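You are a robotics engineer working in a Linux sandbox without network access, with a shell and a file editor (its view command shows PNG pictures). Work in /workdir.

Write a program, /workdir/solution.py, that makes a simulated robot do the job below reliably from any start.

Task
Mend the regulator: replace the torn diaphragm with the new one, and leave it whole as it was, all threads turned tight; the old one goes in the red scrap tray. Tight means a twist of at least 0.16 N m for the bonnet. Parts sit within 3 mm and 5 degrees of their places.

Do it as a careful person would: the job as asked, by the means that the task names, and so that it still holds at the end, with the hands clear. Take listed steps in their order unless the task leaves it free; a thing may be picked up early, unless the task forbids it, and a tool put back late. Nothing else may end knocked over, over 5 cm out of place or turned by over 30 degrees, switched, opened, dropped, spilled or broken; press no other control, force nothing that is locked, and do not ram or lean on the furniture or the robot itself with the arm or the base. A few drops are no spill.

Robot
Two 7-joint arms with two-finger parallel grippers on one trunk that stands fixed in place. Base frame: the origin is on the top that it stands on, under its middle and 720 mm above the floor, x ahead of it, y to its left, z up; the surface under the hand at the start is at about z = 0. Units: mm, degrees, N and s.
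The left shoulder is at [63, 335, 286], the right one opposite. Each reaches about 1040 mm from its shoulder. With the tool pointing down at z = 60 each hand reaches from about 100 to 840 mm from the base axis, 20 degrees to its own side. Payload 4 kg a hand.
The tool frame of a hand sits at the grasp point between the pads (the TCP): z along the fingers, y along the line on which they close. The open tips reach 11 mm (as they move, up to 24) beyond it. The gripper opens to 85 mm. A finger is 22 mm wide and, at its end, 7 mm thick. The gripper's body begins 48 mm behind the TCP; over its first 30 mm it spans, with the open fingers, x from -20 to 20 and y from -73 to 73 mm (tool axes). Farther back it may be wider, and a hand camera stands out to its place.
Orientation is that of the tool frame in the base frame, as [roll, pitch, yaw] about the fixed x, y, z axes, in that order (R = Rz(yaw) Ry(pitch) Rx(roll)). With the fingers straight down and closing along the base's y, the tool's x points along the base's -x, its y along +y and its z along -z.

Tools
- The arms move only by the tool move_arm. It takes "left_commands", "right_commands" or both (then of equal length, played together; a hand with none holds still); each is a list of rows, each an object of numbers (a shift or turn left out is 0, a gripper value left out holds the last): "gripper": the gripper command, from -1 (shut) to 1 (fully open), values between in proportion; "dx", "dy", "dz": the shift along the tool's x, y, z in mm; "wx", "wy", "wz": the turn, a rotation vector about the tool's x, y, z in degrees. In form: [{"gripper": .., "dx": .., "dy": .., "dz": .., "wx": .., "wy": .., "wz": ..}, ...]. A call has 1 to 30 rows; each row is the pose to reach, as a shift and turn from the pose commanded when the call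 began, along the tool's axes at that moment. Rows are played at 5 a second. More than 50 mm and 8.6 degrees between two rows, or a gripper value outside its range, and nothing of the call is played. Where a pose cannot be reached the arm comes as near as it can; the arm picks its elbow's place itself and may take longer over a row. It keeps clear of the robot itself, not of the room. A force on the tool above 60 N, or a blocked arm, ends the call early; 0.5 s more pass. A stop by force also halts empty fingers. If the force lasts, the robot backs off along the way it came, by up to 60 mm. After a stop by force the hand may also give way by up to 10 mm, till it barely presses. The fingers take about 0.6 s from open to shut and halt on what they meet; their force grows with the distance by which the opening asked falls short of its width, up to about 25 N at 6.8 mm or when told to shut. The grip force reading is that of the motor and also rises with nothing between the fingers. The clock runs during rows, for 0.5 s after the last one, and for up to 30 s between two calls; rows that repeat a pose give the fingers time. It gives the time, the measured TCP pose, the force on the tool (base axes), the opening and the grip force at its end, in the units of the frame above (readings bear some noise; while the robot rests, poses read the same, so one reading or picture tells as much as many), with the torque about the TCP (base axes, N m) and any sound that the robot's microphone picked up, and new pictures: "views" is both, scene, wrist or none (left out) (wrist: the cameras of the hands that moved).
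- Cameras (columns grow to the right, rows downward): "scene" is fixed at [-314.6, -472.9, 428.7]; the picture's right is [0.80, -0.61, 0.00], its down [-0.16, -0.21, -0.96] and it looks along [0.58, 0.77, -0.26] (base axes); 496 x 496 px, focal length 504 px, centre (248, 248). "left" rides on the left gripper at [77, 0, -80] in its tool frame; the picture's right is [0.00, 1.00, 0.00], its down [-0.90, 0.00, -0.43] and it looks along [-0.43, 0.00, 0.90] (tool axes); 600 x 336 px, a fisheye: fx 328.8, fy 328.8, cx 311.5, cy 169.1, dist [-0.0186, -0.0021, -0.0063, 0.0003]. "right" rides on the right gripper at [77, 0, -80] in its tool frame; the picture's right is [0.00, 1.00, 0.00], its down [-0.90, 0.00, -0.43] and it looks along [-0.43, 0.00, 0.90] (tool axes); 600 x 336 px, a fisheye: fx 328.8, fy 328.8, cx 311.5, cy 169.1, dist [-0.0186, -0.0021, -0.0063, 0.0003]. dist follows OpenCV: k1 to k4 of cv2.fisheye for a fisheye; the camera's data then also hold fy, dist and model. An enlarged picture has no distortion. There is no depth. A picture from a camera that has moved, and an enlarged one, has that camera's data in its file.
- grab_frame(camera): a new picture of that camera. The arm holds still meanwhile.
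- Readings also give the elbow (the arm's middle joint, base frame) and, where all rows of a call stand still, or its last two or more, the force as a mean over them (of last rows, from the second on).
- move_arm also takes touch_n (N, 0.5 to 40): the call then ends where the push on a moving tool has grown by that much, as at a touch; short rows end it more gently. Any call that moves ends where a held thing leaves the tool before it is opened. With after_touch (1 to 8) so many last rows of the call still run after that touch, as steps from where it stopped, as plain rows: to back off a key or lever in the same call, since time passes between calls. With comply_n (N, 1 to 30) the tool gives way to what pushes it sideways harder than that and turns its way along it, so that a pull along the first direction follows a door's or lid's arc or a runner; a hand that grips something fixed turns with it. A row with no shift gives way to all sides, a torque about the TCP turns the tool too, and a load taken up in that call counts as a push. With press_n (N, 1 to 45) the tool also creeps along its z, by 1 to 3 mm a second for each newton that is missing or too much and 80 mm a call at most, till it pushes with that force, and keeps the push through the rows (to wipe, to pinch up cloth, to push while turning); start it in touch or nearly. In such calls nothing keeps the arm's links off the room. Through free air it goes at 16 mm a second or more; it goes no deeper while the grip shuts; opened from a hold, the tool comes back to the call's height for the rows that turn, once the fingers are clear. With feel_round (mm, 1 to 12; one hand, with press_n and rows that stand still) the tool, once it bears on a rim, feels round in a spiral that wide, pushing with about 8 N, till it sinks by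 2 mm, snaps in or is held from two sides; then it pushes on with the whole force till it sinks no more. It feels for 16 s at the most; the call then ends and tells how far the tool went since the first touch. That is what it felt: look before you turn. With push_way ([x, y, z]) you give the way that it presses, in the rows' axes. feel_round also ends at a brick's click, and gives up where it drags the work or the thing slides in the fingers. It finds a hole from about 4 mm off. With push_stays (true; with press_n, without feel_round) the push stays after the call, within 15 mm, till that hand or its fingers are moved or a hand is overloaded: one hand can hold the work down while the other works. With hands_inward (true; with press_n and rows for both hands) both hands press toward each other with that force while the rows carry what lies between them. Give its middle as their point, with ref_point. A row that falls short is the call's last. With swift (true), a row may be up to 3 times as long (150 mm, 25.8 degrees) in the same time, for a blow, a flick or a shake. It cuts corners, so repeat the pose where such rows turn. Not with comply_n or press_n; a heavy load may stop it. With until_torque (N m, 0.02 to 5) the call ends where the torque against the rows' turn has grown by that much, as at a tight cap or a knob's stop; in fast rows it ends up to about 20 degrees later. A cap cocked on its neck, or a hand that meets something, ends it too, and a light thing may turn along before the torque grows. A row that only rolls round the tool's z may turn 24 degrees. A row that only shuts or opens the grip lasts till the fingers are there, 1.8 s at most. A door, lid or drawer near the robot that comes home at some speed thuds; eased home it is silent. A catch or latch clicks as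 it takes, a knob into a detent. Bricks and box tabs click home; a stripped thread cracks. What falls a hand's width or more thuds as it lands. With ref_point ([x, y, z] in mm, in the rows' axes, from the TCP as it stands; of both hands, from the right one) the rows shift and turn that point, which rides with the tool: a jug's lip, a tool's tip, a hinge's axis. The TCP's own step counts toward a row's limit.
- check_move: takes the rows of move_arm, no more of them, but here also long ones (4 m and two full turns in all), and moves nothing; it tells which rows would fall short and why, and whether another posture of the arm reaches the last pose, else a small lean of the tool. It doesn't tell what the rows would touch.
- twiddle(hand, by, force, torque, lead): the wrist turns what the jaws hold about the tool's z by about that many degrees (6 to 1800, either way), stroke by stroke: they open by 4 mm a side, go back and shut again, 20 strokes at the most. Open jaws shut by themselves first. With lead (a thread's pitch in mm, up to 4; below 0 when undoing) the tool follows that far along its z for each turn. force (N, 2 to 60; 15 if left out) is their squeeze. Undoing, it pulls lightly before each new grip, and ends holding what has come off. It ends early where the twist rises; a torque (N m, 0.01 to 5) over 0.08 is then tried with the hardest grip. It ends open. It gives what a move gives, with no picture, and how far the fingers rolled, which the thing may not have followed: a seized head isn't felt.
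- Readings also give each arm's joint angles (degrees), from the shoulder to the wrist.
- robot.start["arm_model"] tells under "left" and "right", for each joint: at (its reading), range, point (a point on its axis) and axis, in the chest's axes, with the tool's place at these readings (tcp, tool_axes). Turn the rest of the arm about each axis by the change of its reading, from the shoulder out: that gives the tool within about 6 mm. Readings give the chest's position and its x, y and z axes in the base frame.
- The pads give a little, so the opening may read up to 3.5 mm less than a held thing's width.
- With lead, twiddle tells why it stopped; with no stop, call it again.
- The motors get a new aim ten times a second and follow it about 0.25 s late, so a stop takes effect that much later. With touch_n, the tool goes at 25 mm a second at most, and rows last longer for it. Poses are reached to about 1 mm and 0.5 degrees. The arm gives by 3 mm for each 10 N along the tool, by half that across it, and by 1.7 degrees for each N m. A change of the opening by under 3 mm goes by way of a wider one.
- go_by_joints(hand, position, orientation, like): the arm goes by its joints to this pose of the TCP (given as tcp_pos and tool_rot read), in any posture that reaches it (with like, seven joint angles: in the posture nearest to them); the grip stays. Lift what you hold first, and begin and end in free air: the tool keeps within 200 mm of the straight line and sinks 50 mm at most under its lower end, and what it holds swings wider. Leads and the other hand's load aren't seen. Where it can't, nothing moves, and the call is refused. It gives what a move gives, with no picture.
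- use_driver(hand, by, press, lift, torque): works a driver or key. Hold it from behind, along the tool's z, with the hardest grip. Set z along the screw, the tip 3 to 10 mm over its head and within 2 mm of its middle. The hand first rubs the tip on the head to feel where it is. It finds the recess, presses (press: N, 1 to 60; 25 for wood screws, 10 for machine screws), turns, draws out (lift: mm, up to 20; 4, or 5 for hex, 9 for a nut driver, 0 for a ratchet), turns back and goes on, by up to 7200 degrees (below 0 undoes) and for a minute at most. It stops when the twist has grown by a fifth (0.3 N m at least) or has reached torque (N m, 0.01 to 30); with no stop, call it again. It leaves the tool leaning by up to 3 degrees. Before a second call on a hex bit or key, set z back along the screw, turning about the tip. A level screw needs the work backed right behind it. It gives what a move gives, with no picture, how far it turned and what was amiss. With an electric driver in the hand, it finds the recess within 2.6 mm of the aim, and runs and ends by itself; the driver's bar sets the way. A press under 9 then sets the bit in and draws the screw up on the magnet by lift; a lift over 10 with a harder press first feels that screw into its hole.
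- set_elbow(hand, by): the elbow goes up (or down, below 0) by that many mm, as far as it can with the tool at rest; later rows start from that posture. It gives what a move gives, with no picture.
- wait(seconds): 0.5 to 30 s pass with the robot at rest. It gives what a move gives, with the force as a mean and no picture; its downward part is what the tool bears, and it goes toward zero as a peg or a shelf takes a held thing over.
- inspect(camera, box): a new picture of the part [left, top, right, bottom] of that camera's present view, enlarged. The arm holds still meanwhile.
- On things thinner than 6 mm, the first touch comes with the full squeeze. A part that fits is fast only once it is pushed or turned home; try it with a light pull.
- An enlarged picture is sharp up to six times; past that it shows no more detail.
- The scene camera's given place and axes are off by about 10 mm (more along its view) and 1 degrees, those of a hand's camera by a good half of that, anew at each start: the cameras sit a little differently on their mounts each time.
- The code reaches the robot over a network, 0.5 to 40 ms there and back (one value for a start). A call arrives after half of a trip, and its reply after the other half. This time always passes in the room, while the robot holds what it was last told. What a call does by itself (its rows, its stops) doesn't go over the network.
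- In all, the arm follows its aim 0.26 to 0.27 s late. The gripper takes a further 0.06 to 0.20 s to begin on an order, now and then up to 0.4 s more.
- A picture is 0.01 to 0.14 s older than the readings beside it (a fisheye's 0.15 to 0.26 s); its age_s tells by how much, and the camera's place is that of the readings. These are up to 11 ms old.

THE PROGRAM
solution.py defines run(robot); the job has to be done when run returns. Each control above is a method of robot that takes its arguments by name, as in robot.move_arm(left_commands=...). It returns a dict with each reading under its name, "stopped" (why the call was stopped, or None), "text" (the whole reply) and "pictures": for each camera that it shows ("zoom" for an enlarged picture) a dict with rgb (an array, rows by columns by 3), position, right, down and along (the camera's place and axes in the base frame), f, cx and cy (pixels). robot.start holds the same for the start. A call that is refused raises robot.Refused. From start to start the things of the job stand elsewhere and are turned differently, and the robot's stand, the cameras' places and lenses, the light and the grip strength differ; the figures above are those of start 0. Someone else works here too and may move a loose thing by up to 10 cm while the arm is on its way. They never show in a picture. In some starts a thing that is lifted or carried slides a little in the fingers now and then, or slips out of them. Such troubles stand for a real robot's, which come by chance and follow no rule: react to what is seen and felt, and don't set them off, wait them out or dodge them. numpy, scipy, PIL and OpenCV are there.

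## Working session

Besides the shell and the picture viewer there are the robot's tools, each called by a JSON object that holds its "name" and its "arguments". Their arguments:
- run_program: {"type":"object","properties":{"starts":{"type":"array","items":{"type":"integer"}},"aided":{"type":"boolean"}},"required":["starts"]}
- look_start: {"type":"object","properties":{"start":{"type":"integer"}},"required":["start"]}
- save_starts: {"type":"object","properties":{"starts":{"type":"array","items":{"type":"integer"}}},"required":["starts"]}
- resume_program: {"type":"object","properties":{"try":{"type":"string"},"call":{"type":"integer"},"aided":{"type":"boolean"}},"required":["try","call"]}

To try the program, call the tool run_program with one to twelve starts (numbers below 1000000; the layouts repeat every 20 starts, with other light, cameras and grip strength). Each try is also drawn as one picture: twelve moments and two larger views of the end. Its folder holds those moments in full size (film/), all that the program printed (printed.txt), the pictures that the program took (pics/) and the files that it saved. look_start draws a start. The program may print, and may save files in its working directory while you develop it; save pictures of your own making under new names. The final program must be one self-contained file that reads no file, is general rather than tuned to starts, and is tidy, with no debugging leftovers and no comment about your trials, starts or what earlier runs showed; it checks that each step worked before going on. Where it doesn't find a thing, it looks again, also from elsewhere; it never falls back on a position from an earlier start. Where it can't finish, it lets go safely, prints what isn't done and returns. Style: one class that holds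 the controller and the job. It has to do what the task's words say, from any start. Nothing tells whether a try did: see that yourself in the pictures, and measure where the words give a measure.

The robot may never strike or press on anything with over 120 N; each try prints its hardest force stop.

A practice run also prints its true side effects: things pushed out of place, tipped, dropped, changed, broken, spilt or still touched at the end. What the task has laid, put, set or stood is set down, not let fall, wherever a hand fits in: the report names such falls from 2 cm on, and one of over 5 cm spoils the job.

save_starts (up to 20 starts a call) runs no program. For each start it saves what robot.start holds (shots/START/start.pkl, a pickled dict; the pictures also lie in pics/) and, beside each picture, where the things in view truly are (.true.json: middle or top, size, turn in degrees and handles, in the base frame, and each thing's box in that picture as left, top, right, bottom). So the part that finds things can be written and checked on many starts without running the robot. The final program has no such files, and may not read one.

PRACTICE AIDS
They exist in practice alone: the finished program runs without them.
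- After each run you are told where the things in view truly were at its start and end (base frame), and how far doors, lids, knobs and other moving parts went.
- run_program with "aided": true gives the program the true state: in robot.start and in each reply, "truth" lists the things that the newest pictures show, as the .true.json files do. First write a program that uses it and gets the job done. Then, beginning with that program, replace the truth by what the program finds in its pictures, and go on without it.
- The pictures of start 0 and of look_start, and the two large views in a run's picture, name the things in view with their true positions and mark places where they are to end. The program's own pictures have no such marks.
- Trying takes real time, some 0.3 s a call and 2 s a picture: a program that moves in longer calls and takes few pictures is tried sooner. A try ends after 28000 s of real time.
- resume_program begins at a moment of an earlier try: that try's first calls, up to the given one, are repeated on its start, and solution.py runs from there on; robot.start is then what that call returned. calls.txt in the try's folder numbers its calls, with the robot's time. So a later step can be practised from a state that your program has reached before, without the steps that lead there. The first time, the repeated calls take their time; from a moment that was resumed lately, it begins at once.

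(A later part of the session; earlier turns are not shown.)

{"name": "run_program", "arguments": {"starts": [0,3,7,8,10,14,16,18], "aided": true}}

```text
start 0: the program ran to its end; ended at 864 s after 854 calls; force stops 0; side effects: none; picture: runs/034_start0/film.png
truly, at the start (base frame, mm): diaphragm middle [77.0, 70.0, 11.0], turned -137.0 degrees; bonnet middle [295.0, 65.0, 88.0], turned -90.0 degrees; red scrap tray top [320.0, 230.0, 4.0], turned -90.0 degrees; dust cap middle [595.0, 600.0, 355.0], turned 0.0 degrees; gas meter middle [660.0, 585.0, 220.0], turned 0.0 degrees; dust cap middle [725.0, 600.0, 355.0], turned 0.0 degrees; regulator leaflet middle [593.0, 140.0, 133.0], turned -92.0 degrees; pulse sensor middle [230.0, -230.0, 28.0], turned -90.0 degrees; scrap tray middle [320.0, 230.0, 12.0], turned -90.0 degrees
truly, at the end (base frame, mm): diaphragm middle [329.0, -60.0, 11.0], turned -95.0 degrees; range spring middle [415.0, 64.0, 20.0], turned -146.0 degrees; bonnet middle [184.0, 15.0, 37.0], turned -156.0 degrees; torn diaphragm middle [295.0, 65.0, 69.0], turned -90.0 degrees; red scrap tray top [320.0, 230.0, 4.0], turned -90.0 degrees; dust cap middle [595.0, 600.0, 355.0], turned 0.0 degrees; pulse sensor middle [230.0, -230.0, 28.0], turned -90.0 degrees; scrap tray middle [320.0, 230.0, 12.0], turned -90.0 degrees
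DROP new diaphragm at [ 73. -80.] -> ([72.0, -80.0, 11.0], 0)
   ok 82 s
DROP new diaphragm at [ 128. -153.] -> ([127.0, -158.0, 11.0], 0)
   ok 82 s
DROP bonnet at [ 40. 214.] -> ([32.0, 224.0, 37.0], 0)
   ok 98 s
DROP bonnet at [101. 208.] -> ([131.0, 219.0, 37.0], 0)
   ok 84 s
DROP bonnet at [ 95. -80.] -> ([70.0, -89.0, 37.0], 0)
   ok 81 s
calls 854 pics 135 clock 864.0

start 3: the program ran to its end; ended at 508 s after 381 calls; force stops 0; side effects: none; picture: runs/034_start3/film.png
truly, at the start (base frame, mm): diaphragm middle [224.0, 46.0, 11.0], turned -174.0 degrees; bonnet middle [295.0, 115.0, 88.0], turned -90.0 degrees; red scrap tray top [320.0, 280.0, 4.0], turned -90.0 degrees; dust cap middle [595.0, 650.0, 355.0], turned 0.0 degrees; gas meter middle [660.0, 635.0, 220.0], turned 0.0 degrees; regulator leaflet middle [540.0, 197.0, 133.0], turned -94.0 degrees; dust cap middle [725.0, 650.0, 355.0], turned 0.0 degrees; scrap tray middle [320.0, 280.0, 12.0], turned -90.0 degrees; pulse sensor middle [230.0, -180.0, 28.0], turned -90.0 degrees; yellow hose plug middle [144.0, 482.0, 8.0], turned -90.0 degrees
truly, at the end (base frame, mm): diaphragm middle [224.0, 46.0, 11.0], turned -174.0 degrees; range spring middle [276.0, 29.0, 10.0], turned 79.0 degrees; bonnet middle [329.0, -3.0, 37.0], turned 18.0 degrees; torn diaphragm middle [295.0, 114.0, 69.0], turned -90.0 degrees; red scrap tray top [320.0, 280.0, 4.0], turned -90.0 degrees; pulse sensor middle [230.0, -180.0, 28.0], turned -90.0 degrees; dust cap middle [595.0, 650.0, 355.0], turned 0.0 degrees; regulator leaflet middle [540.0, 197.0, 133.0], turned -94.0 degrees; scrap tray middle [320.0, 280.0, 12.0], turned -90.0 degrees
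DROP spring at [158. 194.] -> ([163.0, 181.0, 10.0], 90)
   FAIL the spring could not be set aside
calls 381 pics 46 clock 507.9

start 7: the program ran to its end; ended at 893 s after 759 calls; force stops 0; side effects: none; picture: runs/034_start7/film.png
truly, at the start (base frame, mm): diaphragm middle [233.0, -138.0, 11.0], turned -175.0 degrees; bonnet middle [295.0, 65.0, 88.0], turned -90.0 degrees; red scrap tray top [320.0, 230.0, 4.0], turned -90.0 degrees; regulator leaflet middle [611.0, 29.0, 133.0], turned -93.0 degrees; scrap tray middle [320.0, 230.0, 12.0], turned -90.0 degrees; pulse sensor middle [230.0, -230.0, 28.0], turned -90.0 degrees; dust cap middle [595.0, 600.0, 355.0], turned 0.0 degrees
truly, at the end (base frame, mm): diaphragm middle [183.0, 116.0, 11.0], turned 3.0 degrees; range spring middle [425.0, 64.0, 20.0], turned 180.0 degrees; bonnet middle [185.0, 15.0, 37.0], turned 55.0 degrees; torn diaphragm middle [295.0, 65.0, 69.0], turned -90.0 degrees; red scrap tray top [320.0, 230.0, 4.0], turned -90.0 degrees; scrap tray middle [320.0, 230.0, 12.0], turned -90.0 degrees; dust cap middle [595.0, 600.0, 355.0], turned 0.0 degrees; yellow hose plug middle [144.0, 432.0, 8.0], turned -90.0 degrees; pulse sensor middle [230.0, -230.0, 28.0], turned -90.0 degrees
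DROP new diaphragm at [399. 352.] -> ([402.0, 356.0, 11.0], 0)
   ok 83 s
DROP new diaphragm at [181. 374.] -> ([181.0, 374.0, 11.0], 0)
   ok 126 s
DROP bonnet at [-10.  85.] -> ([-10.0, 86.0, 37.0], 0)
   ok 76 s
DROP spring at [-5. 87.] -> ([-33.0, 73.0, 10.0], 90)
   ok 84 s
DROP new diaphragm at [ 68. -58.] -> ([65.0, -57.0, 11.0], 0)
   ok 83 s
calls 759 pics 138 clock 892.9

start 8: the program ran to its end; ended at 830 s after 661 calls; force stops 0; side effects: none; picture: runs/034_start8/film.png
truly, at the start (base frame, mm): diaphragm middle [79.0, -19.0, 11.0], turned 89.0 degrees; bonnet middle [245.0, 115.0, 88.0], turned -90.0 degrees; red scrap tray top [270.0, 280.0, 4.0], turned -90.0 degrees; regulator leaflet middle [481.0, 189.0, 133.0], turned -82.0 degrees; gas meter middle [610.0, 635.0, 220.0], turned 0.0 degrees; scrap tray middle [270.0, 280.0, 12.0], turned -90.0 degrees; pulse sensor middle [180.0, -180.0, 28.0], turned -90.0 degrees; yellow hose plug middle [94.0, 482.0, 8.0], turned -90.0 degrees; yellow hose plug middle [94.0, 538.0, 8.0], turned -90.0 degrees; green hose plug middle [94.0, 590.0, 8.0], turned -90.0 degrees
truly, at the end (base frame, mm): diaphragm middle [90.0, 145.0, 11.0], turned 120.0 degrees; range spring middle [344.0, 9.0, 20.0], turned -75.0 degrees; bonnet middle [257.0, -4.0, 37.0], turned 10.0 degrees; torn diaphragm middle [245.0, 115.0, 69.0], turned -90.0 degrees; red scrap tray top [270.0, 280.0, 4.0], turned -90.0 degrees; scrap tray middle [270.0, 280.0, 12.0], turned -90.0 degrees; pulse sensor middle [180.0, -180.0, 28.0], turned -90.0 degrees; regulator leaflet middle [481.0, 189.0, 133.0], turned -82.0 degrees; yellow hose plug middle [94.0, 482.0, 8.0], turned -90.0 degrees
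DROP new diaphragm at [65. 79.] -> ([63.0, 79.0, 11.0], 0)
   ok 76 s
DROP spring at [120.  51.] -> ([125.0, 69.0, 10.0], 90)
   ok 81 s
DROP bonnet at [-10.  85.] -> ([-14.0, 81.0, 37.0], 0)
   ok 85 s
DROP spring at [-5. 87.] -> ([-22.0, 92.0, 10.0], 90)
   ok 80 s
DROP new diaphragm at [ 68. -58.] -> ([68.0, -59.0, 11.0], 0)
   ok 81 s
calls 661 pics 128 clock 830.5

start 10: the program ran to its end; ended at 1088 s after 891 calls; force stops 0; side effects: none; picture: runs/034_start10/film.png
truly, at the start (base frame, mm): diaphragm middle [360.0, 121.0, 11.0], turned 158.0 degrees; bonnet middle [295.0, 115.0, 88.0], turned -90.0 degrees; red scrap tray top [320.0, 280.0, 4.0], turned -90.0 degrees; regulator leaflet middle [573.0, 79.0, 133.0], turned -91.0 degrees; gas meter middle [660.0, 635.0, 220.0], turned 0.0 degrees; pulse sensor middle [230.0, -180.0, 28.0], turned -90.0 degrees; scrap tray middle [320.0, 280.0, 12.0], turned -90.0 degrees
truly, at the end (base frame, mm): 
DROP bonnet at [  21. -126.] -> ([-10.0, -139.0, 37.0], 0)
   ok 144 s
DROP new diaphragm at [ 99. -66.] -> ([97.0, -66.0, 11.0], 0)
   ok 79 s
DROP bonnet at [ 32. -79.] -> ([-1.0, -79.0, 37.0], 0)
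   ok 257 s
DROP new diaphragm at [ 141. -210.] -> ([141.0, -214.0, 11.0], 0)
   ok 79 s
DROP spring at [82. 85.] -> ([92.0, 74.0, 10.0], 90)
   ok 81 s
calls 891 pics 166 clock 1087.8

start 14: the program ran to its end; ended at 964 s after 920 calls; force stops 0; side effects: none; picture: runs/034_start14/film.png
truly, at the start (base frame, mm): diaphragm middle [111.0, 61.0, 11.0], turned -9.0 degrees; bonnet middle [295.0, 65.0, 88.0], turned -90.0 degrees; red scrap tray top [320.0, 230.0, 4.0], turned -90.0 degrees; regulator leaflet middle [540.0, -2.0, 133.0], turned -96.0 degrees; scrap tray middle [320.0, 230.0, 12.0], turned -90.0 degrees; yellow hose plug middle [144.0, 432.0, 8.0], turned -90.0 degrees
truly, at the end (base frame, mm): 
DROP bonnet at [ 17. -97.] -> ([17.0, -98.0, 37.0], 0)
   ok 125 s
DROP spring at [ 16. -97.] -> ([3.0, -96.0, 10.0], 90)
   ok 139 s
DROP spring at [189. 265.] -> ([219.0, 274.0, 10.0], 90)
   ok 80 s
DROP new diaphragm at [ 24. 233.] -> None
   ok 102 s
DROP new diaphragm at [172. 261.] -> None
   ok 88 s
calls 920 pics 138 clock 964.1

start 16: the program ran to its end; ended at 806 s after 777 calls; force stops 0; side effects: none; picture: runs/034_start16/film.png
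truly, at the start (base frame, mm): diaphragm middle [291.0, -139.0, 11.0], turned -115.0 degrees; bonnet middle [295.0, 65.0, 88.0], turned -90.0 degrees; red scrap tray top [320.0, 230.0, 4.0], turned -90.0 degrees; regulator leaflet middle [542.0, 57.0, 133.0], turned -85.0 degrees; scrap tray middle [320.0, 230.0, 12.0], turned -90.0 degrees
truly, at the end (base frame, mm): diaphragm middle [380.0, -19.0, 11.0], turned 27.0 degrees; range spring middle [295.0, -56.0, 20.0], turned -115.0 degrees; bonnet middle [185.0, 15.0, 37.0], turned 74.0 degrees; torn diaphragm middle [295.0, 65.0, 69.0], turned -90.0 degrees; red scrap tray top [320.0, 230.0, 4.0], turned -90.0 degrees; regulator leaflet middle [542.0, 57.0, 133.0], turned -85.0 degrees; dust cap middle [595.0, 600.0, 355.0], turned 0.0 degrees; pulse sensor middle [230.0, -230.0, 28.0], turned -90.0 degrees; scrap tray middle [320.0, 230.0, 12.0], turned -90.0 degrees
DROP new diaphragm at [183. 343.] -> ([180.0, 345.0, 11.0], 0)
   ok 74 s
DROP new diaphragm at [200. 354.] -> ([199.0, 355.0, 11.0], 0)
   ok 80 s
DROP bonnet at [88. 57.] -> ([84.0, 58.0, 37.0], 0)
   ok 76 s
DROP new diaphragm at [ 69. 200.] -> ([70.0, 201.0, 11.0], 0)
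   ok 74 s
DROP new diaphragm at [ 48. -81.] -> ([47.0, -83.0, 11.0], 0)
   ok 82 s
calls 777 pics 135 clock 806.5

start 18: the program ran to its end; ended at 588 s after 595 calls; force stops 0; side effects: none; picture: runs/034_start18/film.png
truly, at the start (base frame, mm): diaphragm middle [301.0, 75.0, 11.0], turned 74.0 degrees; bonnet middle [295.0, 165.0, 88.0], turned -90.0 degrees; red scrap tray top [320.0, 330.0, 4.0], turned -90.0 degrees; dust cap middle [595.0, 700.0, 355.0], turned 0.0 degrees; regulator leaflet middle [550.0, 202.0, 133.0], turned -97.0 degrees; pulse sensor middle [230.0, -130.0, 28.0], turned -90.0 degrees; gas meter middle [660.0, 685.0, 220.0], turned 0.0 degrees; dust cap middle [725.0, 700.0, 355.0], turned 0.0 degrees; scrap tray middle [320.0, 330.0, 12.0], turned -90.0 degrees
truly, at the end (base frame, mm): diaphragm middle [375.0, 55.0, 11.0], turned 131.0 degrees; range spring middle [94.0, 184.0, 20.0], turned 109.0 degrees; bonnet middle [181.0, 131.0, 37.0], turned 41.0 degrees; torn diaphragm middle [295.0, 165.0, 69.0], turned -90.0 degrees; red scrap tray top [320.0, 330.0, 4.0], turned -90.0 degrees; dust cap middle [595.0, 700.0, 355.0], turned 0.0 degrees; scrap tray middle [320.0, 330.0, 12.0], turned -90.0 degrees; yellow hose plug middle [144.0, 532.0, 8.0], turned -90.0 degrees
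DROP new diaphragm at [ 86. -60.] -> ([80.0, -61.0, 11.0], 0)
   ok 84 s
DROP new diaphragm at [149. 292.] -> ([148.0, 292.0, 11.0], 0)
   ok 88 s
DROP spring at [ 61. 226.] -> ([71.0, 216.0, 10.0], 90)
   FAIL the arm was stopped on its way (stopped in row 6 (left hand): the arm was blocked (arm near the other arm); the commanded pose is now the measured one)
calls 595 pics 86 clock 588.1
```

```bash
cd /workdir; ls; wc -l main.py; sed -n 1,420p main.py
```

```text
__pycache__
awk1.py
data.py
dbg.py
drop.py
drop2.py
e1.py
e2.py
e3.py
e4.py
e5.py
e6.py
e7.py
ev.py
f1.py
f2.py
f3.py
f4.py
g1.py
g_right.png
g_scene.png
lib.py
main.py
main_v17.py
main_v25.py
mkstate.py
mounts.pkl
off.py
pick_pics.py
pics
probe.py
probe1.py
probe2.py
r102.py
r104.py
rep.py
runs
sc.py
sheet.py
shots
show.py
solution.py
st102.py
st104.py
start0
strip.py
t.png
t1.py
t2.py
t3.py
t4.py
t5.py
t6.py
vis0.py
w1.py
1316 main.py
"""Mend the regulator with the right hand and its camera.

The parts are solids of revolution, found by fitting their outlines to the colours in the pictures.
The camera's mount is calibrated on the bonnet. Every part is looked at before it is gripped and
while it is held, and is lowered by touch; one that has moved, slid or fallen is fetched anew.
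Units: mm, degrees, N and N m, in the base frame unless said otherwise.
"""
from itertools import combinations, product
from types import SimpleNamespace as Record

import cv2
import numpy as np
from scipy.optimize import least_squares, minimize
from scipy.spatial.transform import Rotation

# shape: frustums (z0, r0, z1, r1, colour) over the foot; area: what shows of its colour from above;
# grip: the TCP's height over the foot; width: the opening that holds it; waist and brim: height and
# width at which it is held when it lies and when it is upside down; seat: the foot's height in the
# body; entry: where the foot first meets its guide; carry: the foot's height that clears the body.
BONNET = Record(name='bonnet', colour='green', height=74, radius=29, area=2200, grip=55, width=33,
                waist=(42, 32), brim=(8, 58), seat=56, entry=62, carry=128,
                shape=[(1.4, 29.2, 14.4, 29.2, 'green'), (14.4, 29.2, 27.4, 16.1, 'green'),
                       (27.4, 16.1, 59.7, 16.1, 'green'), (59.7, 17.2, 72, 17.2, 'dark')])
SPRING = Record(name='spring', colour='red', height=40, radius=10.5, area=700, grip=40, width=20.5,
                waist=(22, 20.5), brim=(12, 20.5), seat=63, entry=80, carry=105,
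                shape=[(1.1, 10.2, 37.9, 10.2, 'red')])
NEW, TORN = (Record(name=name, colour=colour, height=22, radius=20, area=750, grip=32.5, width=12,
                    waist=(1.5, 40), brim=(1.5, 40), seat=58, entry=62, carry=95,
                    shape=[(0.3, 19.85, 2.75, 19.85, colour), (2.75, 12.8, 4.8, 12.8, core), (4.8, 6, 20.5, 6, core)])
             for name, colour, core in (('new diaphragm', 'blue', 'steel'), ('torn diaphragm', 'drab', 'any')))
TRAY = Record(name='scrap tray', colour='red', height=24, radius=70, area=12000,
              shape=[(0, 85, 1, 85, 'any'), (2, 55, 22, 55, 'red')])

TIGHT_FOOT = 51                 # the bonnet's foot when it is screwed home
PITCH = 1.55
TIGHT, TIGHT_AIM = 0.16, 0.27   # the twist that is asked for, and the one that is put on
SKIRT_GRIP = 29                 # the TCP's height over the bonnet's foot for a grip on its skirt
TRAY_FLOOR = 4

SHOULDER = np.array([62.0, -333.0, 286.0])
ARM_FOLD, ARM_REACH = 240, 723  # from the shoulder to the wrist, with the elbow folded and nearly straight
HAND_LENGTH = 310               # from the wrist to the TCP
TRUNK_RADIUS = 60
OPEN_ROOM = (190, 110)          # ahead of the trunk, on either side, the hand turns freely
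LEFT_PARK = np.array([260.0, 560.0, 480.0])
# A twist is the hand's yaw less the one at which the wrist is at ease.
EASY_TWIST, MAX_TWIST = 125, 172
TWISTS = [0, -30, 30, -60, 60, -90, 90, -110, 110]
ALL_TWISTS = [*range(-150, 151, 15), -160, 160, -170, 170]
TILTS = [0, -15, 15, -30, 30]

ATTEMPTS = 10
TRAVEL = 190                    # the empty hand passes over the regulator at this height
HOVER = 42                      # the TCP's height over a part's top from which it is looked at
PLAY = 19                       # the fingers open by this much more than a part's width
CARRY_STEP = 16                 # the way per row with a part in the fingers
# The TCP and yaw for wide views of the table; its offset from the bonnet and twist for close ones.
LOOKOUTS = [((170, 130, 380), 0), ((170, -110, 380), 0), ((370, -100, 380), -180), ((370, 150, 380), -180),
            ((260, 190, 380), -90), ((220, -20, 380), -130), ((330, -200, 380), -90), ((300, 20, 380), -20)]
CALIBRATION_POSES = [((35, 0, 290), 0), ((-5, 0, 230), 90), ((3, 25, 165), 45), ((21, 0, 165), 0),
                     ((20, -35, 230), -45), ((3, 0, 165), -90)]

CELL = 5                        # the table is mapped in cells of this size
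GROUND = np.moveaxis(np.mgrid[-150:651:CELL, -500:551:CELL, 0:1][..., 0], 0, -1).astype(float)
UP = np.array([0.0, 0.0, 1.0])
CIRCLE = np.array([(np.cos(a), np.sin(a)) for a in np.linspace(0, 2 * np.pi, 40, endpoint=False)])
norm = np.linalg.norm


# ---------------------------------------------------------------- geometry

def wrap(angle):
    return (angle + 180) % 360 - 180


def leaning(tilt, azimuth):
    tilt, azimuth = np.radians([tilt, azimuth])
    return np.array([np.sin(tilt) * np.cos(azimuth), np.sin(tilt) * np.sin(azimuth), np.cos(tilt)])


def tilt_of(axis):
    return np.degrees(np.arccos(np.clip(axis[2], -1, 1)))


def azimuth_of(vector):
    return np.degrees(np.arctan2(vector[1], vector[0]))


def easy_yaw(point):
    """The hand's yaw at which the wrist is untwisted; the camera is then on the far side."""
    return azimuth_of(np.asarray(point[:2]) - SHOULDER[:2]) - 180


def tool_axes(yaw, tilt=0.0):
    """Fingers down; a positive tilt raises the camera's side."""
    return Rotation.from_euler('ZY', [yaw, 180 + tilt], degrees=True).as_matrix()


def fold(point, yaw, tilt):
    """The wrist's distance from the shoulder."""
    return norm(point - HAND_LENGTH * tool_axes(yaw, tilt)[:, 2] - SHOULDER)


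def overhead(xy, height, yaw=0.0, tilt=0.0):
    """The point at the given height over xy, or as high over it as the TCP gets."""
    hand = HAND_LENGTH * tool_axes(yaw, tilt)[:, 2]
    far = norm(xy[:2] - hand[:2] - SHOULDER[:2])
    ceiling = SHOULDER[2] + hand[2] + np.sqrt(max(ARM_REACH ** 2 - far ** 2, 0))
    return np.array([xy[0], xy[1], min(height, max(ceiling, 140))])


def way_back(yaw, tilt):
    """The hand's way back along the tool, for each mm of height."""
    ahead = tool_axes(yaw, tilt)[:, 2]
    return ahead / ahead[2]


def drawn_back(point, way, height):
    """The place that is reached from the point along the way, at the given height or as high as the TCP gets."""
    return overhead(point + way * (height - point[2]), height)


def in_the_open(pose):
    """For a pose of the hand (x, y, z, yaw, tilt), an upright one with its twist in the open room."""
    point = np.array([OPEN_ROOM[0], np.copysign(OPEN_ROOM[1], pose[1]), pose[2]])
    return np.array([*point, easy_yaw(point) + pose[3] - easy_yaw(pose), 0])


def across(axis):
    """Two unit vectors square to the axis and to each other."""
    x, y, z = axis
    first = np.array([z, 0, -x] if abs(y) < 0.8 else [y, -x, 0]) / np.hypot(x, z if abs(y) < 0.8 else y)
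    return np.array([first, first @ [[0, z, -y], [-z, 0, x], [y, -x, 0]]])


def placed(foot, axis=UP):
    """A part's pose: the middle of its foot, and the way from there to its top."""
    return Record(foot=np.array(foot, float), axis=np.array(axis, float))


def middle(part, pose):
    return pose.foot + pose.axis * part.height / 2


def lowest(part, pose):
    """The height of the part's lowest point."""
    slant = norm(pose.axis[:2])
    ends = [(0, part.radius)] + [(z, r) for _, _, z, r, _ in part.shape]
    return pose.foot[2] + min(z * pose.axis[2] - r * slant for z, r in ends)


def within(xy, radius):
    """The table's cells that lie within the radius round a place."""
    return norm(GROUND[..., :2] - xy[:2], axis=-1) < radius


def tip_reach(opening):
    """How far the fingertips stand beyond the TCP."""
    return 24 - 13 * (opening / 85) ** 2


def row(shift=(0, 0, 0), turn=(0, 0, 0), gap=None):
    values = dict(zip(('dx', 'dy', 'dz', 'wx', 'wy', 'wz'), map(float, [*shift, *turn])))
    if gap is not None:
        values['gripper'] = float(np.clip(gap / 42.5 - 1, -1, 1))
    return values


# ---------------------------------------------------------------- pictures

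def project(view, points):
    local = (np.asarray(points, float) - view.position) @ view.axes.T
    if view.dist is None:
        return view.centre + view.f * local[..., :2] / np.maximum(local[..., 2:], 1)
    side = norm(local[..., :2], axis=-1, keepdims=True) + 1e-9
    angle = np.minimum(np.arctan2(side, local[..., 2:]), 1.3)
    return view.centre + view.f * local[..., :2] / side * angle * np.polyval([*view.dist[::-1], 1], angle ** 2)


def fisheye_ray(view, pixel):
    offset = (pixel - view.centre) / view.f
    angle = bent = norm(offset) + 1e-9
    for _ in range(4):
        angle = bent / np.polyval([*view.dist[::-1], 1], angle ** 2)
    return np.r_[offset / bent * np.sin(angle), np.cos(angle)] @ view.axes


def fill_hull(image, view, points, value):
    corners = np.round(np.clip(project(view, points), -3000, 3000) * 16).astype(np.int32)
    cv2.fillConvexPoly(image, cv2.convexHull(corners), value, cv2.LINE_8, 4)


def disc(radius):
    size = 2 * max(1, int(round(radius))) + 1
    return cv2.getStructuringElement(cv2.MORPH_ELLIPSE, (size, size))


def cut_out(view, point, radius):
    """The enlarged part of a wide view round a point, or None where the point isn't in it."""
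    pixel, scale = project(view, point), view.f / norm(point - view.position)
    if (pixel < 3).any() or (pixel > np.array(view.free.shape[::-1]) - 4).any():
        return None
    zoom = 60 / (radius * scale)
    matrix = np.c_[zoom * np.eye(2), 60 - zoom * pixel]
    log = cv2.warpAffine(view.log, matrix, (121, 121), borderMode=cv2.BORDER_REPLICATE)
    free = cv2.warpAffine(view.free, matrix, (121, 121), flags=cv2.INTER_NEAREST)
    return Record(**{**vars(view), 'f': view.f * zoom, 'centre': matrix @ [*view.centre, 1], 'scale': scale * zoom,
                     'log': log, 'free': free, 'maps': {}})


def strength(view, colour):
    """Above 0 where a pixel has the colour; 1 and more is certain."""
    red, green, blue = cv2.split(view.log)
    if colour == 'green':
        tint = np.minimum(green - red, 2 * (green - blue))
        return (tint - np.clip(np.percentile(tint, 40) + 0.07, 0.18, 0.35)) / 0.08
    if colour == 'blue':
        return (np.minimum(blue - red, 3 * (blue - green)) - 0.42) / 0.2
    if colour == 'dark':
        return (-0.8 - green) / 0.3
    if colour == 'red':
        tint, gaps = (red - green - 0.6 * abs(green - blue) - 0.35) / 0.2, 3.0
    else:
        tint = np.min([(red - blue - 0.09) / 0.05, (0.42 - red + blue) / 0.08, (red - green) / 0.03,
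                       (0.2 - green) / 0.1], axis=0)
        gaps = 1.2
    return cv2.morphologyEx(tint, cv2.MORPH_CLOSE, disc(gaps * view.scale))


def evidence(view, colour):
    if colour not in view.maps:
        view.maps[colour] = np.clip(strength(view, colour), -1, 1) * view.free
    return view.maps[colour]


def outline(view, part, pose):
    """For each of the part's colours, the pixels where the part would show it."""
    ring = CIRCLE @ across(pose.axis)
    level = (view.position - pose.foot) @ pose.axis
    half_pixel = 0.5 / view.scale
    colours = sorted({piece[4] for piece in part.shape})
    image = np.zeros(view.free.shape, np.uint8)
    for z0, r0, z1, r1, colour in sorted(part.shape, key=lambda piece: -abs(piece[0] + piece[2] - 2 * level)):
        points = np.r_[z0 * pose.axis + (r0 - half_pixel) * ring, z1 * pose.axis + (r1 - half_pixel) * ring]
        fill_hull(image, view, pose.foot + points, colours.index(colour) + 1)
    return {colour: cv2.compare(image, index + 1, cv2.CMP_EQ) for index, colour in enumerate(colours)}


def overlap(views, part, pose):
    """The area of the part's outline that has the right colour, less the area that hasn't."""
    weights = {part.colour: 1, 'dark': 0.2}
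    return sum(weights[colour] * cv2.mean(evidence(view, colour), mask)[0] * cv2.countNonZero(mask) / view.scale ** 2
               for view in views for colour, mask in outline(view, part, pose).items() if colour in weights)


def likeness(view, part, pose):
    """1 where the part's colour fills its outline and ends there; 0 or less where nothing fits."""
    masks = outline(view, part, pose)
    whole, free = masks[part.colour] > 0, view.free > 0
    inside = whole & free
    allowed = masks[part.colour] | masks.get('any', 0)
    border = (cv2.dilate(allowed, disc(4 * view.scale)) > allowed) & free
    if inside.sum() < max(0.2 * whole.sum(), 20) or not border.any():
        return 0.0
    present = evidence(view, part.colour) > 0
    return float(present[inside].mean() - present[border].mean())


def rating(views, part, pose):
    """The likeness in the two best views; in others the part may be hidden."""
    return np.mean(sorted(likeness(view, part, pose) for view in views)[-2:])


def fit(views, part, pose_at, steps, rounds=2):
    """The values for which pose_at(values) suits the views best, sought from zero."""
    values, steps = np.zeros(len(steps)), np.array(steps, float)
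    for _ in range(rounds):
        options = {'initial_simplex': np.vstack([values, values + np.diag(steps)]), 'xatol': 0.05,
                   'fatol': np.inf, 'maxfev': 50 * len(steps)}
        values = minimize(lambda v: -overlap(views, part, pose_at(v)), values, method='Nelder-Mead', options=options).x
        steps = steps * 0.3
    return values


def fit_place(views, part, pose, free_height=False):
    """The pose, shifted to suit the views."""
    def pose_at(values):
        return placed(pose.foot + [values[0], values[1], values[2] if free_height else 0], pose.axis)
    return pose_at(fit(views, part, pose_at, [4] * (2 + free_height)))


def fit_pose(views, part, centre, axis, free_height=True, rounds=2):
    """The pose that suits the views, sought from the given middle and axis."""
    sideways = across(axis)

    def pose_at(values):
        turned = axis + np.radians(values[2:4]) @ sideways
        turned = turned / norm(turned)
        shift = [values[0], values[1], values[4] if free_height else 0]
        pose = placed(centre + shift - turned * part.height / 2, turned)
        if free_height:
            pose.foot[2] -= min(0, lowest(part, pose))
        return pose
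    return pose_at(fit(views, part, pose_at, [4, 4, 12, 12] + [4] * free_height, rounds))


def patches(view, part):
    """The rays to patches of the part's colour and of about its size."""
    tint, rays = strength(view, part.colour) * view.free, []
    for level in (0, 2) if part is BONNET else (0,):
        _, _, stats, centres = cv2.connectedComponentsWithStats((tint > level).astype(np.uint8))
        for area, pixel in zip(stats[1:, cv2.CC_STAT_AREA], centres[1:]):
            ray = fisheye_ray(view, pixel)
            if ray[2] < -0.4 and 0.15 < area * (view.position[2] / ray[2] / view.f) ** 2 / part.area < 3:
                rays.append(ray)
    return rays


def crossings(views, part, miss):
    """The points where two views' rays to such patches pass within the given distance."""
    seen, points = [(view.position, patches(view, part)) for view in views], []
    for (origin, rays), (other, other_rays) in combinations(seen, 2):
        for ray, other_ray in product(rays, other_rays):
            if ray @ other_ray < 0.98:
                far, other_far = np.linalg.lstsq(np.c_[ray, -other_ray], other - origin, rcond=None)[0]
                ends = np.array([origin + far * ray, other + other_far * other_ray])
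                known = any(norm(ends.mean(0) - point) <= 0.6 * part.radius + 6 for point in points)
                if norm(ends[0] - ends[1]) < miss and not known:
                    points.append(ends.mean(0))
    return points


def foreign_area(view, tray):
    """The area within the tray's walls that is neither red nor blue."""
    red = (evidence(view, 'red') > 0) & (outline(view, TRAY, tray)['any'] | outline(view, TRAY, tray)['red'] > 0)
    inside = np.zeros_like(view.free)
    cv2.fillConvexPoly(inside, cv2.convexHull(cv2.findNonZero(red.astype(np.uint8))), 1)
    inside = cv2.erode(inside, disc(4 * view.scale)) > 0
    return np.sum(inside & (evidence(view, 'red') < -0.5) & (evidence(view, 'blue') < 0)) / view.scale ** 2


def clutter_map(views):
    """For each cell of the table, from 0 (bare) to 1 (something stands there, or it wasn't seen)."""
    total, count = np.zeros((2, *GROUND.shape[:2]))
    for view in views:
        red, green, blue = cv2.split(view.log)
        rough = cv2.morphologyEx(green, cv2.MORPH_GRADIENT, disc(1)) > 0.45
        thing = rough | (red - blue > 0.07) | (blue - red > 0.5) | (green < -0.9)
        value = np.maximum(thing, 0.4 * (green - np.maximum(red, blue) > 0.12)).astype(np.float32)
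        pixels = project(view, GROUND).astype(np.float32)
        seen = cv2.remap(view.free, pixels, None, cv2.INTER_NEAREST)
        total += seen * cv2.remap(value, pixels, None, cv2.INTER_LINEAR)
        count += seen
    clutter = np.where(count > 0, total / np.maximum(count, 1), 1)
    clutter[within((0, 0), TRUNK_RADIUS)] = 1
    return clutter


def crowding(clutter, point, yaw, tilt, gap):
    """The cost of a pose of the hand: what stands under its low parts, and how cramped the arm is."""
    hand = [(x, side * y, z) for side in (-1, 1)
            for x, y, z in [(-8, gap / 2 + 6, 15), (8, gap / 2 + 6, 15), (0, gap / 2 + 14, 0), (0, gap / 2 + 26, -20),
                            (0, 70, -50), (-35, 20, -90), (50, 20, -70), (95, 20, -80)]]
    wrist = [(45 * x, 45 * y, z) for x, y in CIRCLE[::10] for z in (-140, -210, -280, -350)]
    points = point + np.array(hand + wrist) @ tool_axes(yaw, tilt).T
    cells = np.clip(np.round((points[:, :2] - GROUND[0, 0, :2]) / CELL).astype(int), 0, np.array(clutter.shape) - 1)
    weights = np.interp(points[:, 2], [30, 80, 280], [2, 0.7, 0])
    near_trunk = np.maximum(0, 115 - norm(points[:len(hand), :2], axis=1)).sum() / 15
    folding = max(0, ARM_FOLD + 60 - fold(point, yaw, tilt)) / 5
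    twist = abs(wrap(yaw - easy_yaw(point)))
    twisting = (twist / 50) ** 1.5 + 12 * (twist > EASY_TWIST)
    return weights @ clutter[cells[:, 0], cells[:, 1]] + near_trunk + folding + twisting


def grip_on(part, pose, yaw, tilt, level, width, right_it=True, cost=0):
    """The grasp with the pads at the given level over the part's foot, the tips clear of the ground."""
    axes, contact = tool_axes(yaw, tilt), pose.foot + level * pose.axis
    floor = lowest(part, pose) + 3 + 11 * abs(axes[2, 0]) - tip_reach(width) * axes[2, 2]
    point = contact - axes[:, 2] * max(12, (contact[2] - floor) / axes[2, 2])
    top = middle(part, pose)[2] + part.height / 2 * abs(pose.axis[2]) + part.radius * norm(pose.axis[:2])
    lying = tilt_of(pose.axis) > 50
    skew = min(abs(pose.axis @ axes[:, 1]), norm(np.cross(pose.axis, axes[:, 1])))
    return Record(pose=pose, point=point, yaw=easy_yaw(point) + wrap(yaw - easy_yaw(point)), tilt=tilt, width=width,
                  gap=width + (12 + 32 * skew if lying else PLAY), slack=7 if lying else 3.5, hover=top + HOVER,
                  way=way_back(yaw, tilt), right_it=right_it, cost=cost)


def ways_to_grip(part, pose):
    """Grasps from which the part can be stood up and, at a cost, ones that can only lay it elsewhere."""
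    slant, easy = tilt_of(pose.axis), easy_yaw(pose.foot)
    if slant < 8:
        return [grip_on(part, pose, easy + twist, tilt, part.grip - 12 + abs(tilt) / 8, part.width, cost=2 * abs(tilt))
                for twist in ALL_TWISTS for tilt in TILTS]
    if slant > 165:
        return [grip_on(part, pose, easy + twist, -25, *part.brim) for twist in ALL_TWISTS]
    place = part.brim if slant > 125 else part.waist if slant > 50 else (part.grip - 12, part.width)
    ends, grasps = [pose], []
    if part is SPRING and slant > 70:
        ends.append(placed(pose.foot + part.height * pose.axis, -pose.axis))
        grasps = [grip_on(part, pose, azimuth_of(pose.axis) + side, tilt, part.height / 2, part.height, False,
                          8 + abs(tilt)) for side in (-90, 90) for tilt in TILTS]
    for end in ends:
        grasps.append(grip_on(part, end, azimuth_of(end.axis) + 180, -min(slant, 25), *place))
    for side, skew, tilt in product((0, 180), (0, -25, 25), TILTS):
        yaw = azimuth_of(pose.axis) + side + skew
        grasps.append(grip_on(part, pose, yaw, tilt, *place, False, 10 + abs(tilt) + abs(skew)))
    return grasps


def difference(grasp, other):
    """How unlike two grasps are."""
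    return (norm(grasp.point - other.point) + abs(wrap(grasp.yaw - other.yaw)) + 2 * abs(grasp.tilt - other.tilt)
            + 5 * norm(grasp.pose.axis - other.pose.axis))


class RegulatorJob:
    """The controller of the right arm, and the job that it does."""

    def __init__(self, robot):
        self.robot = robot
```

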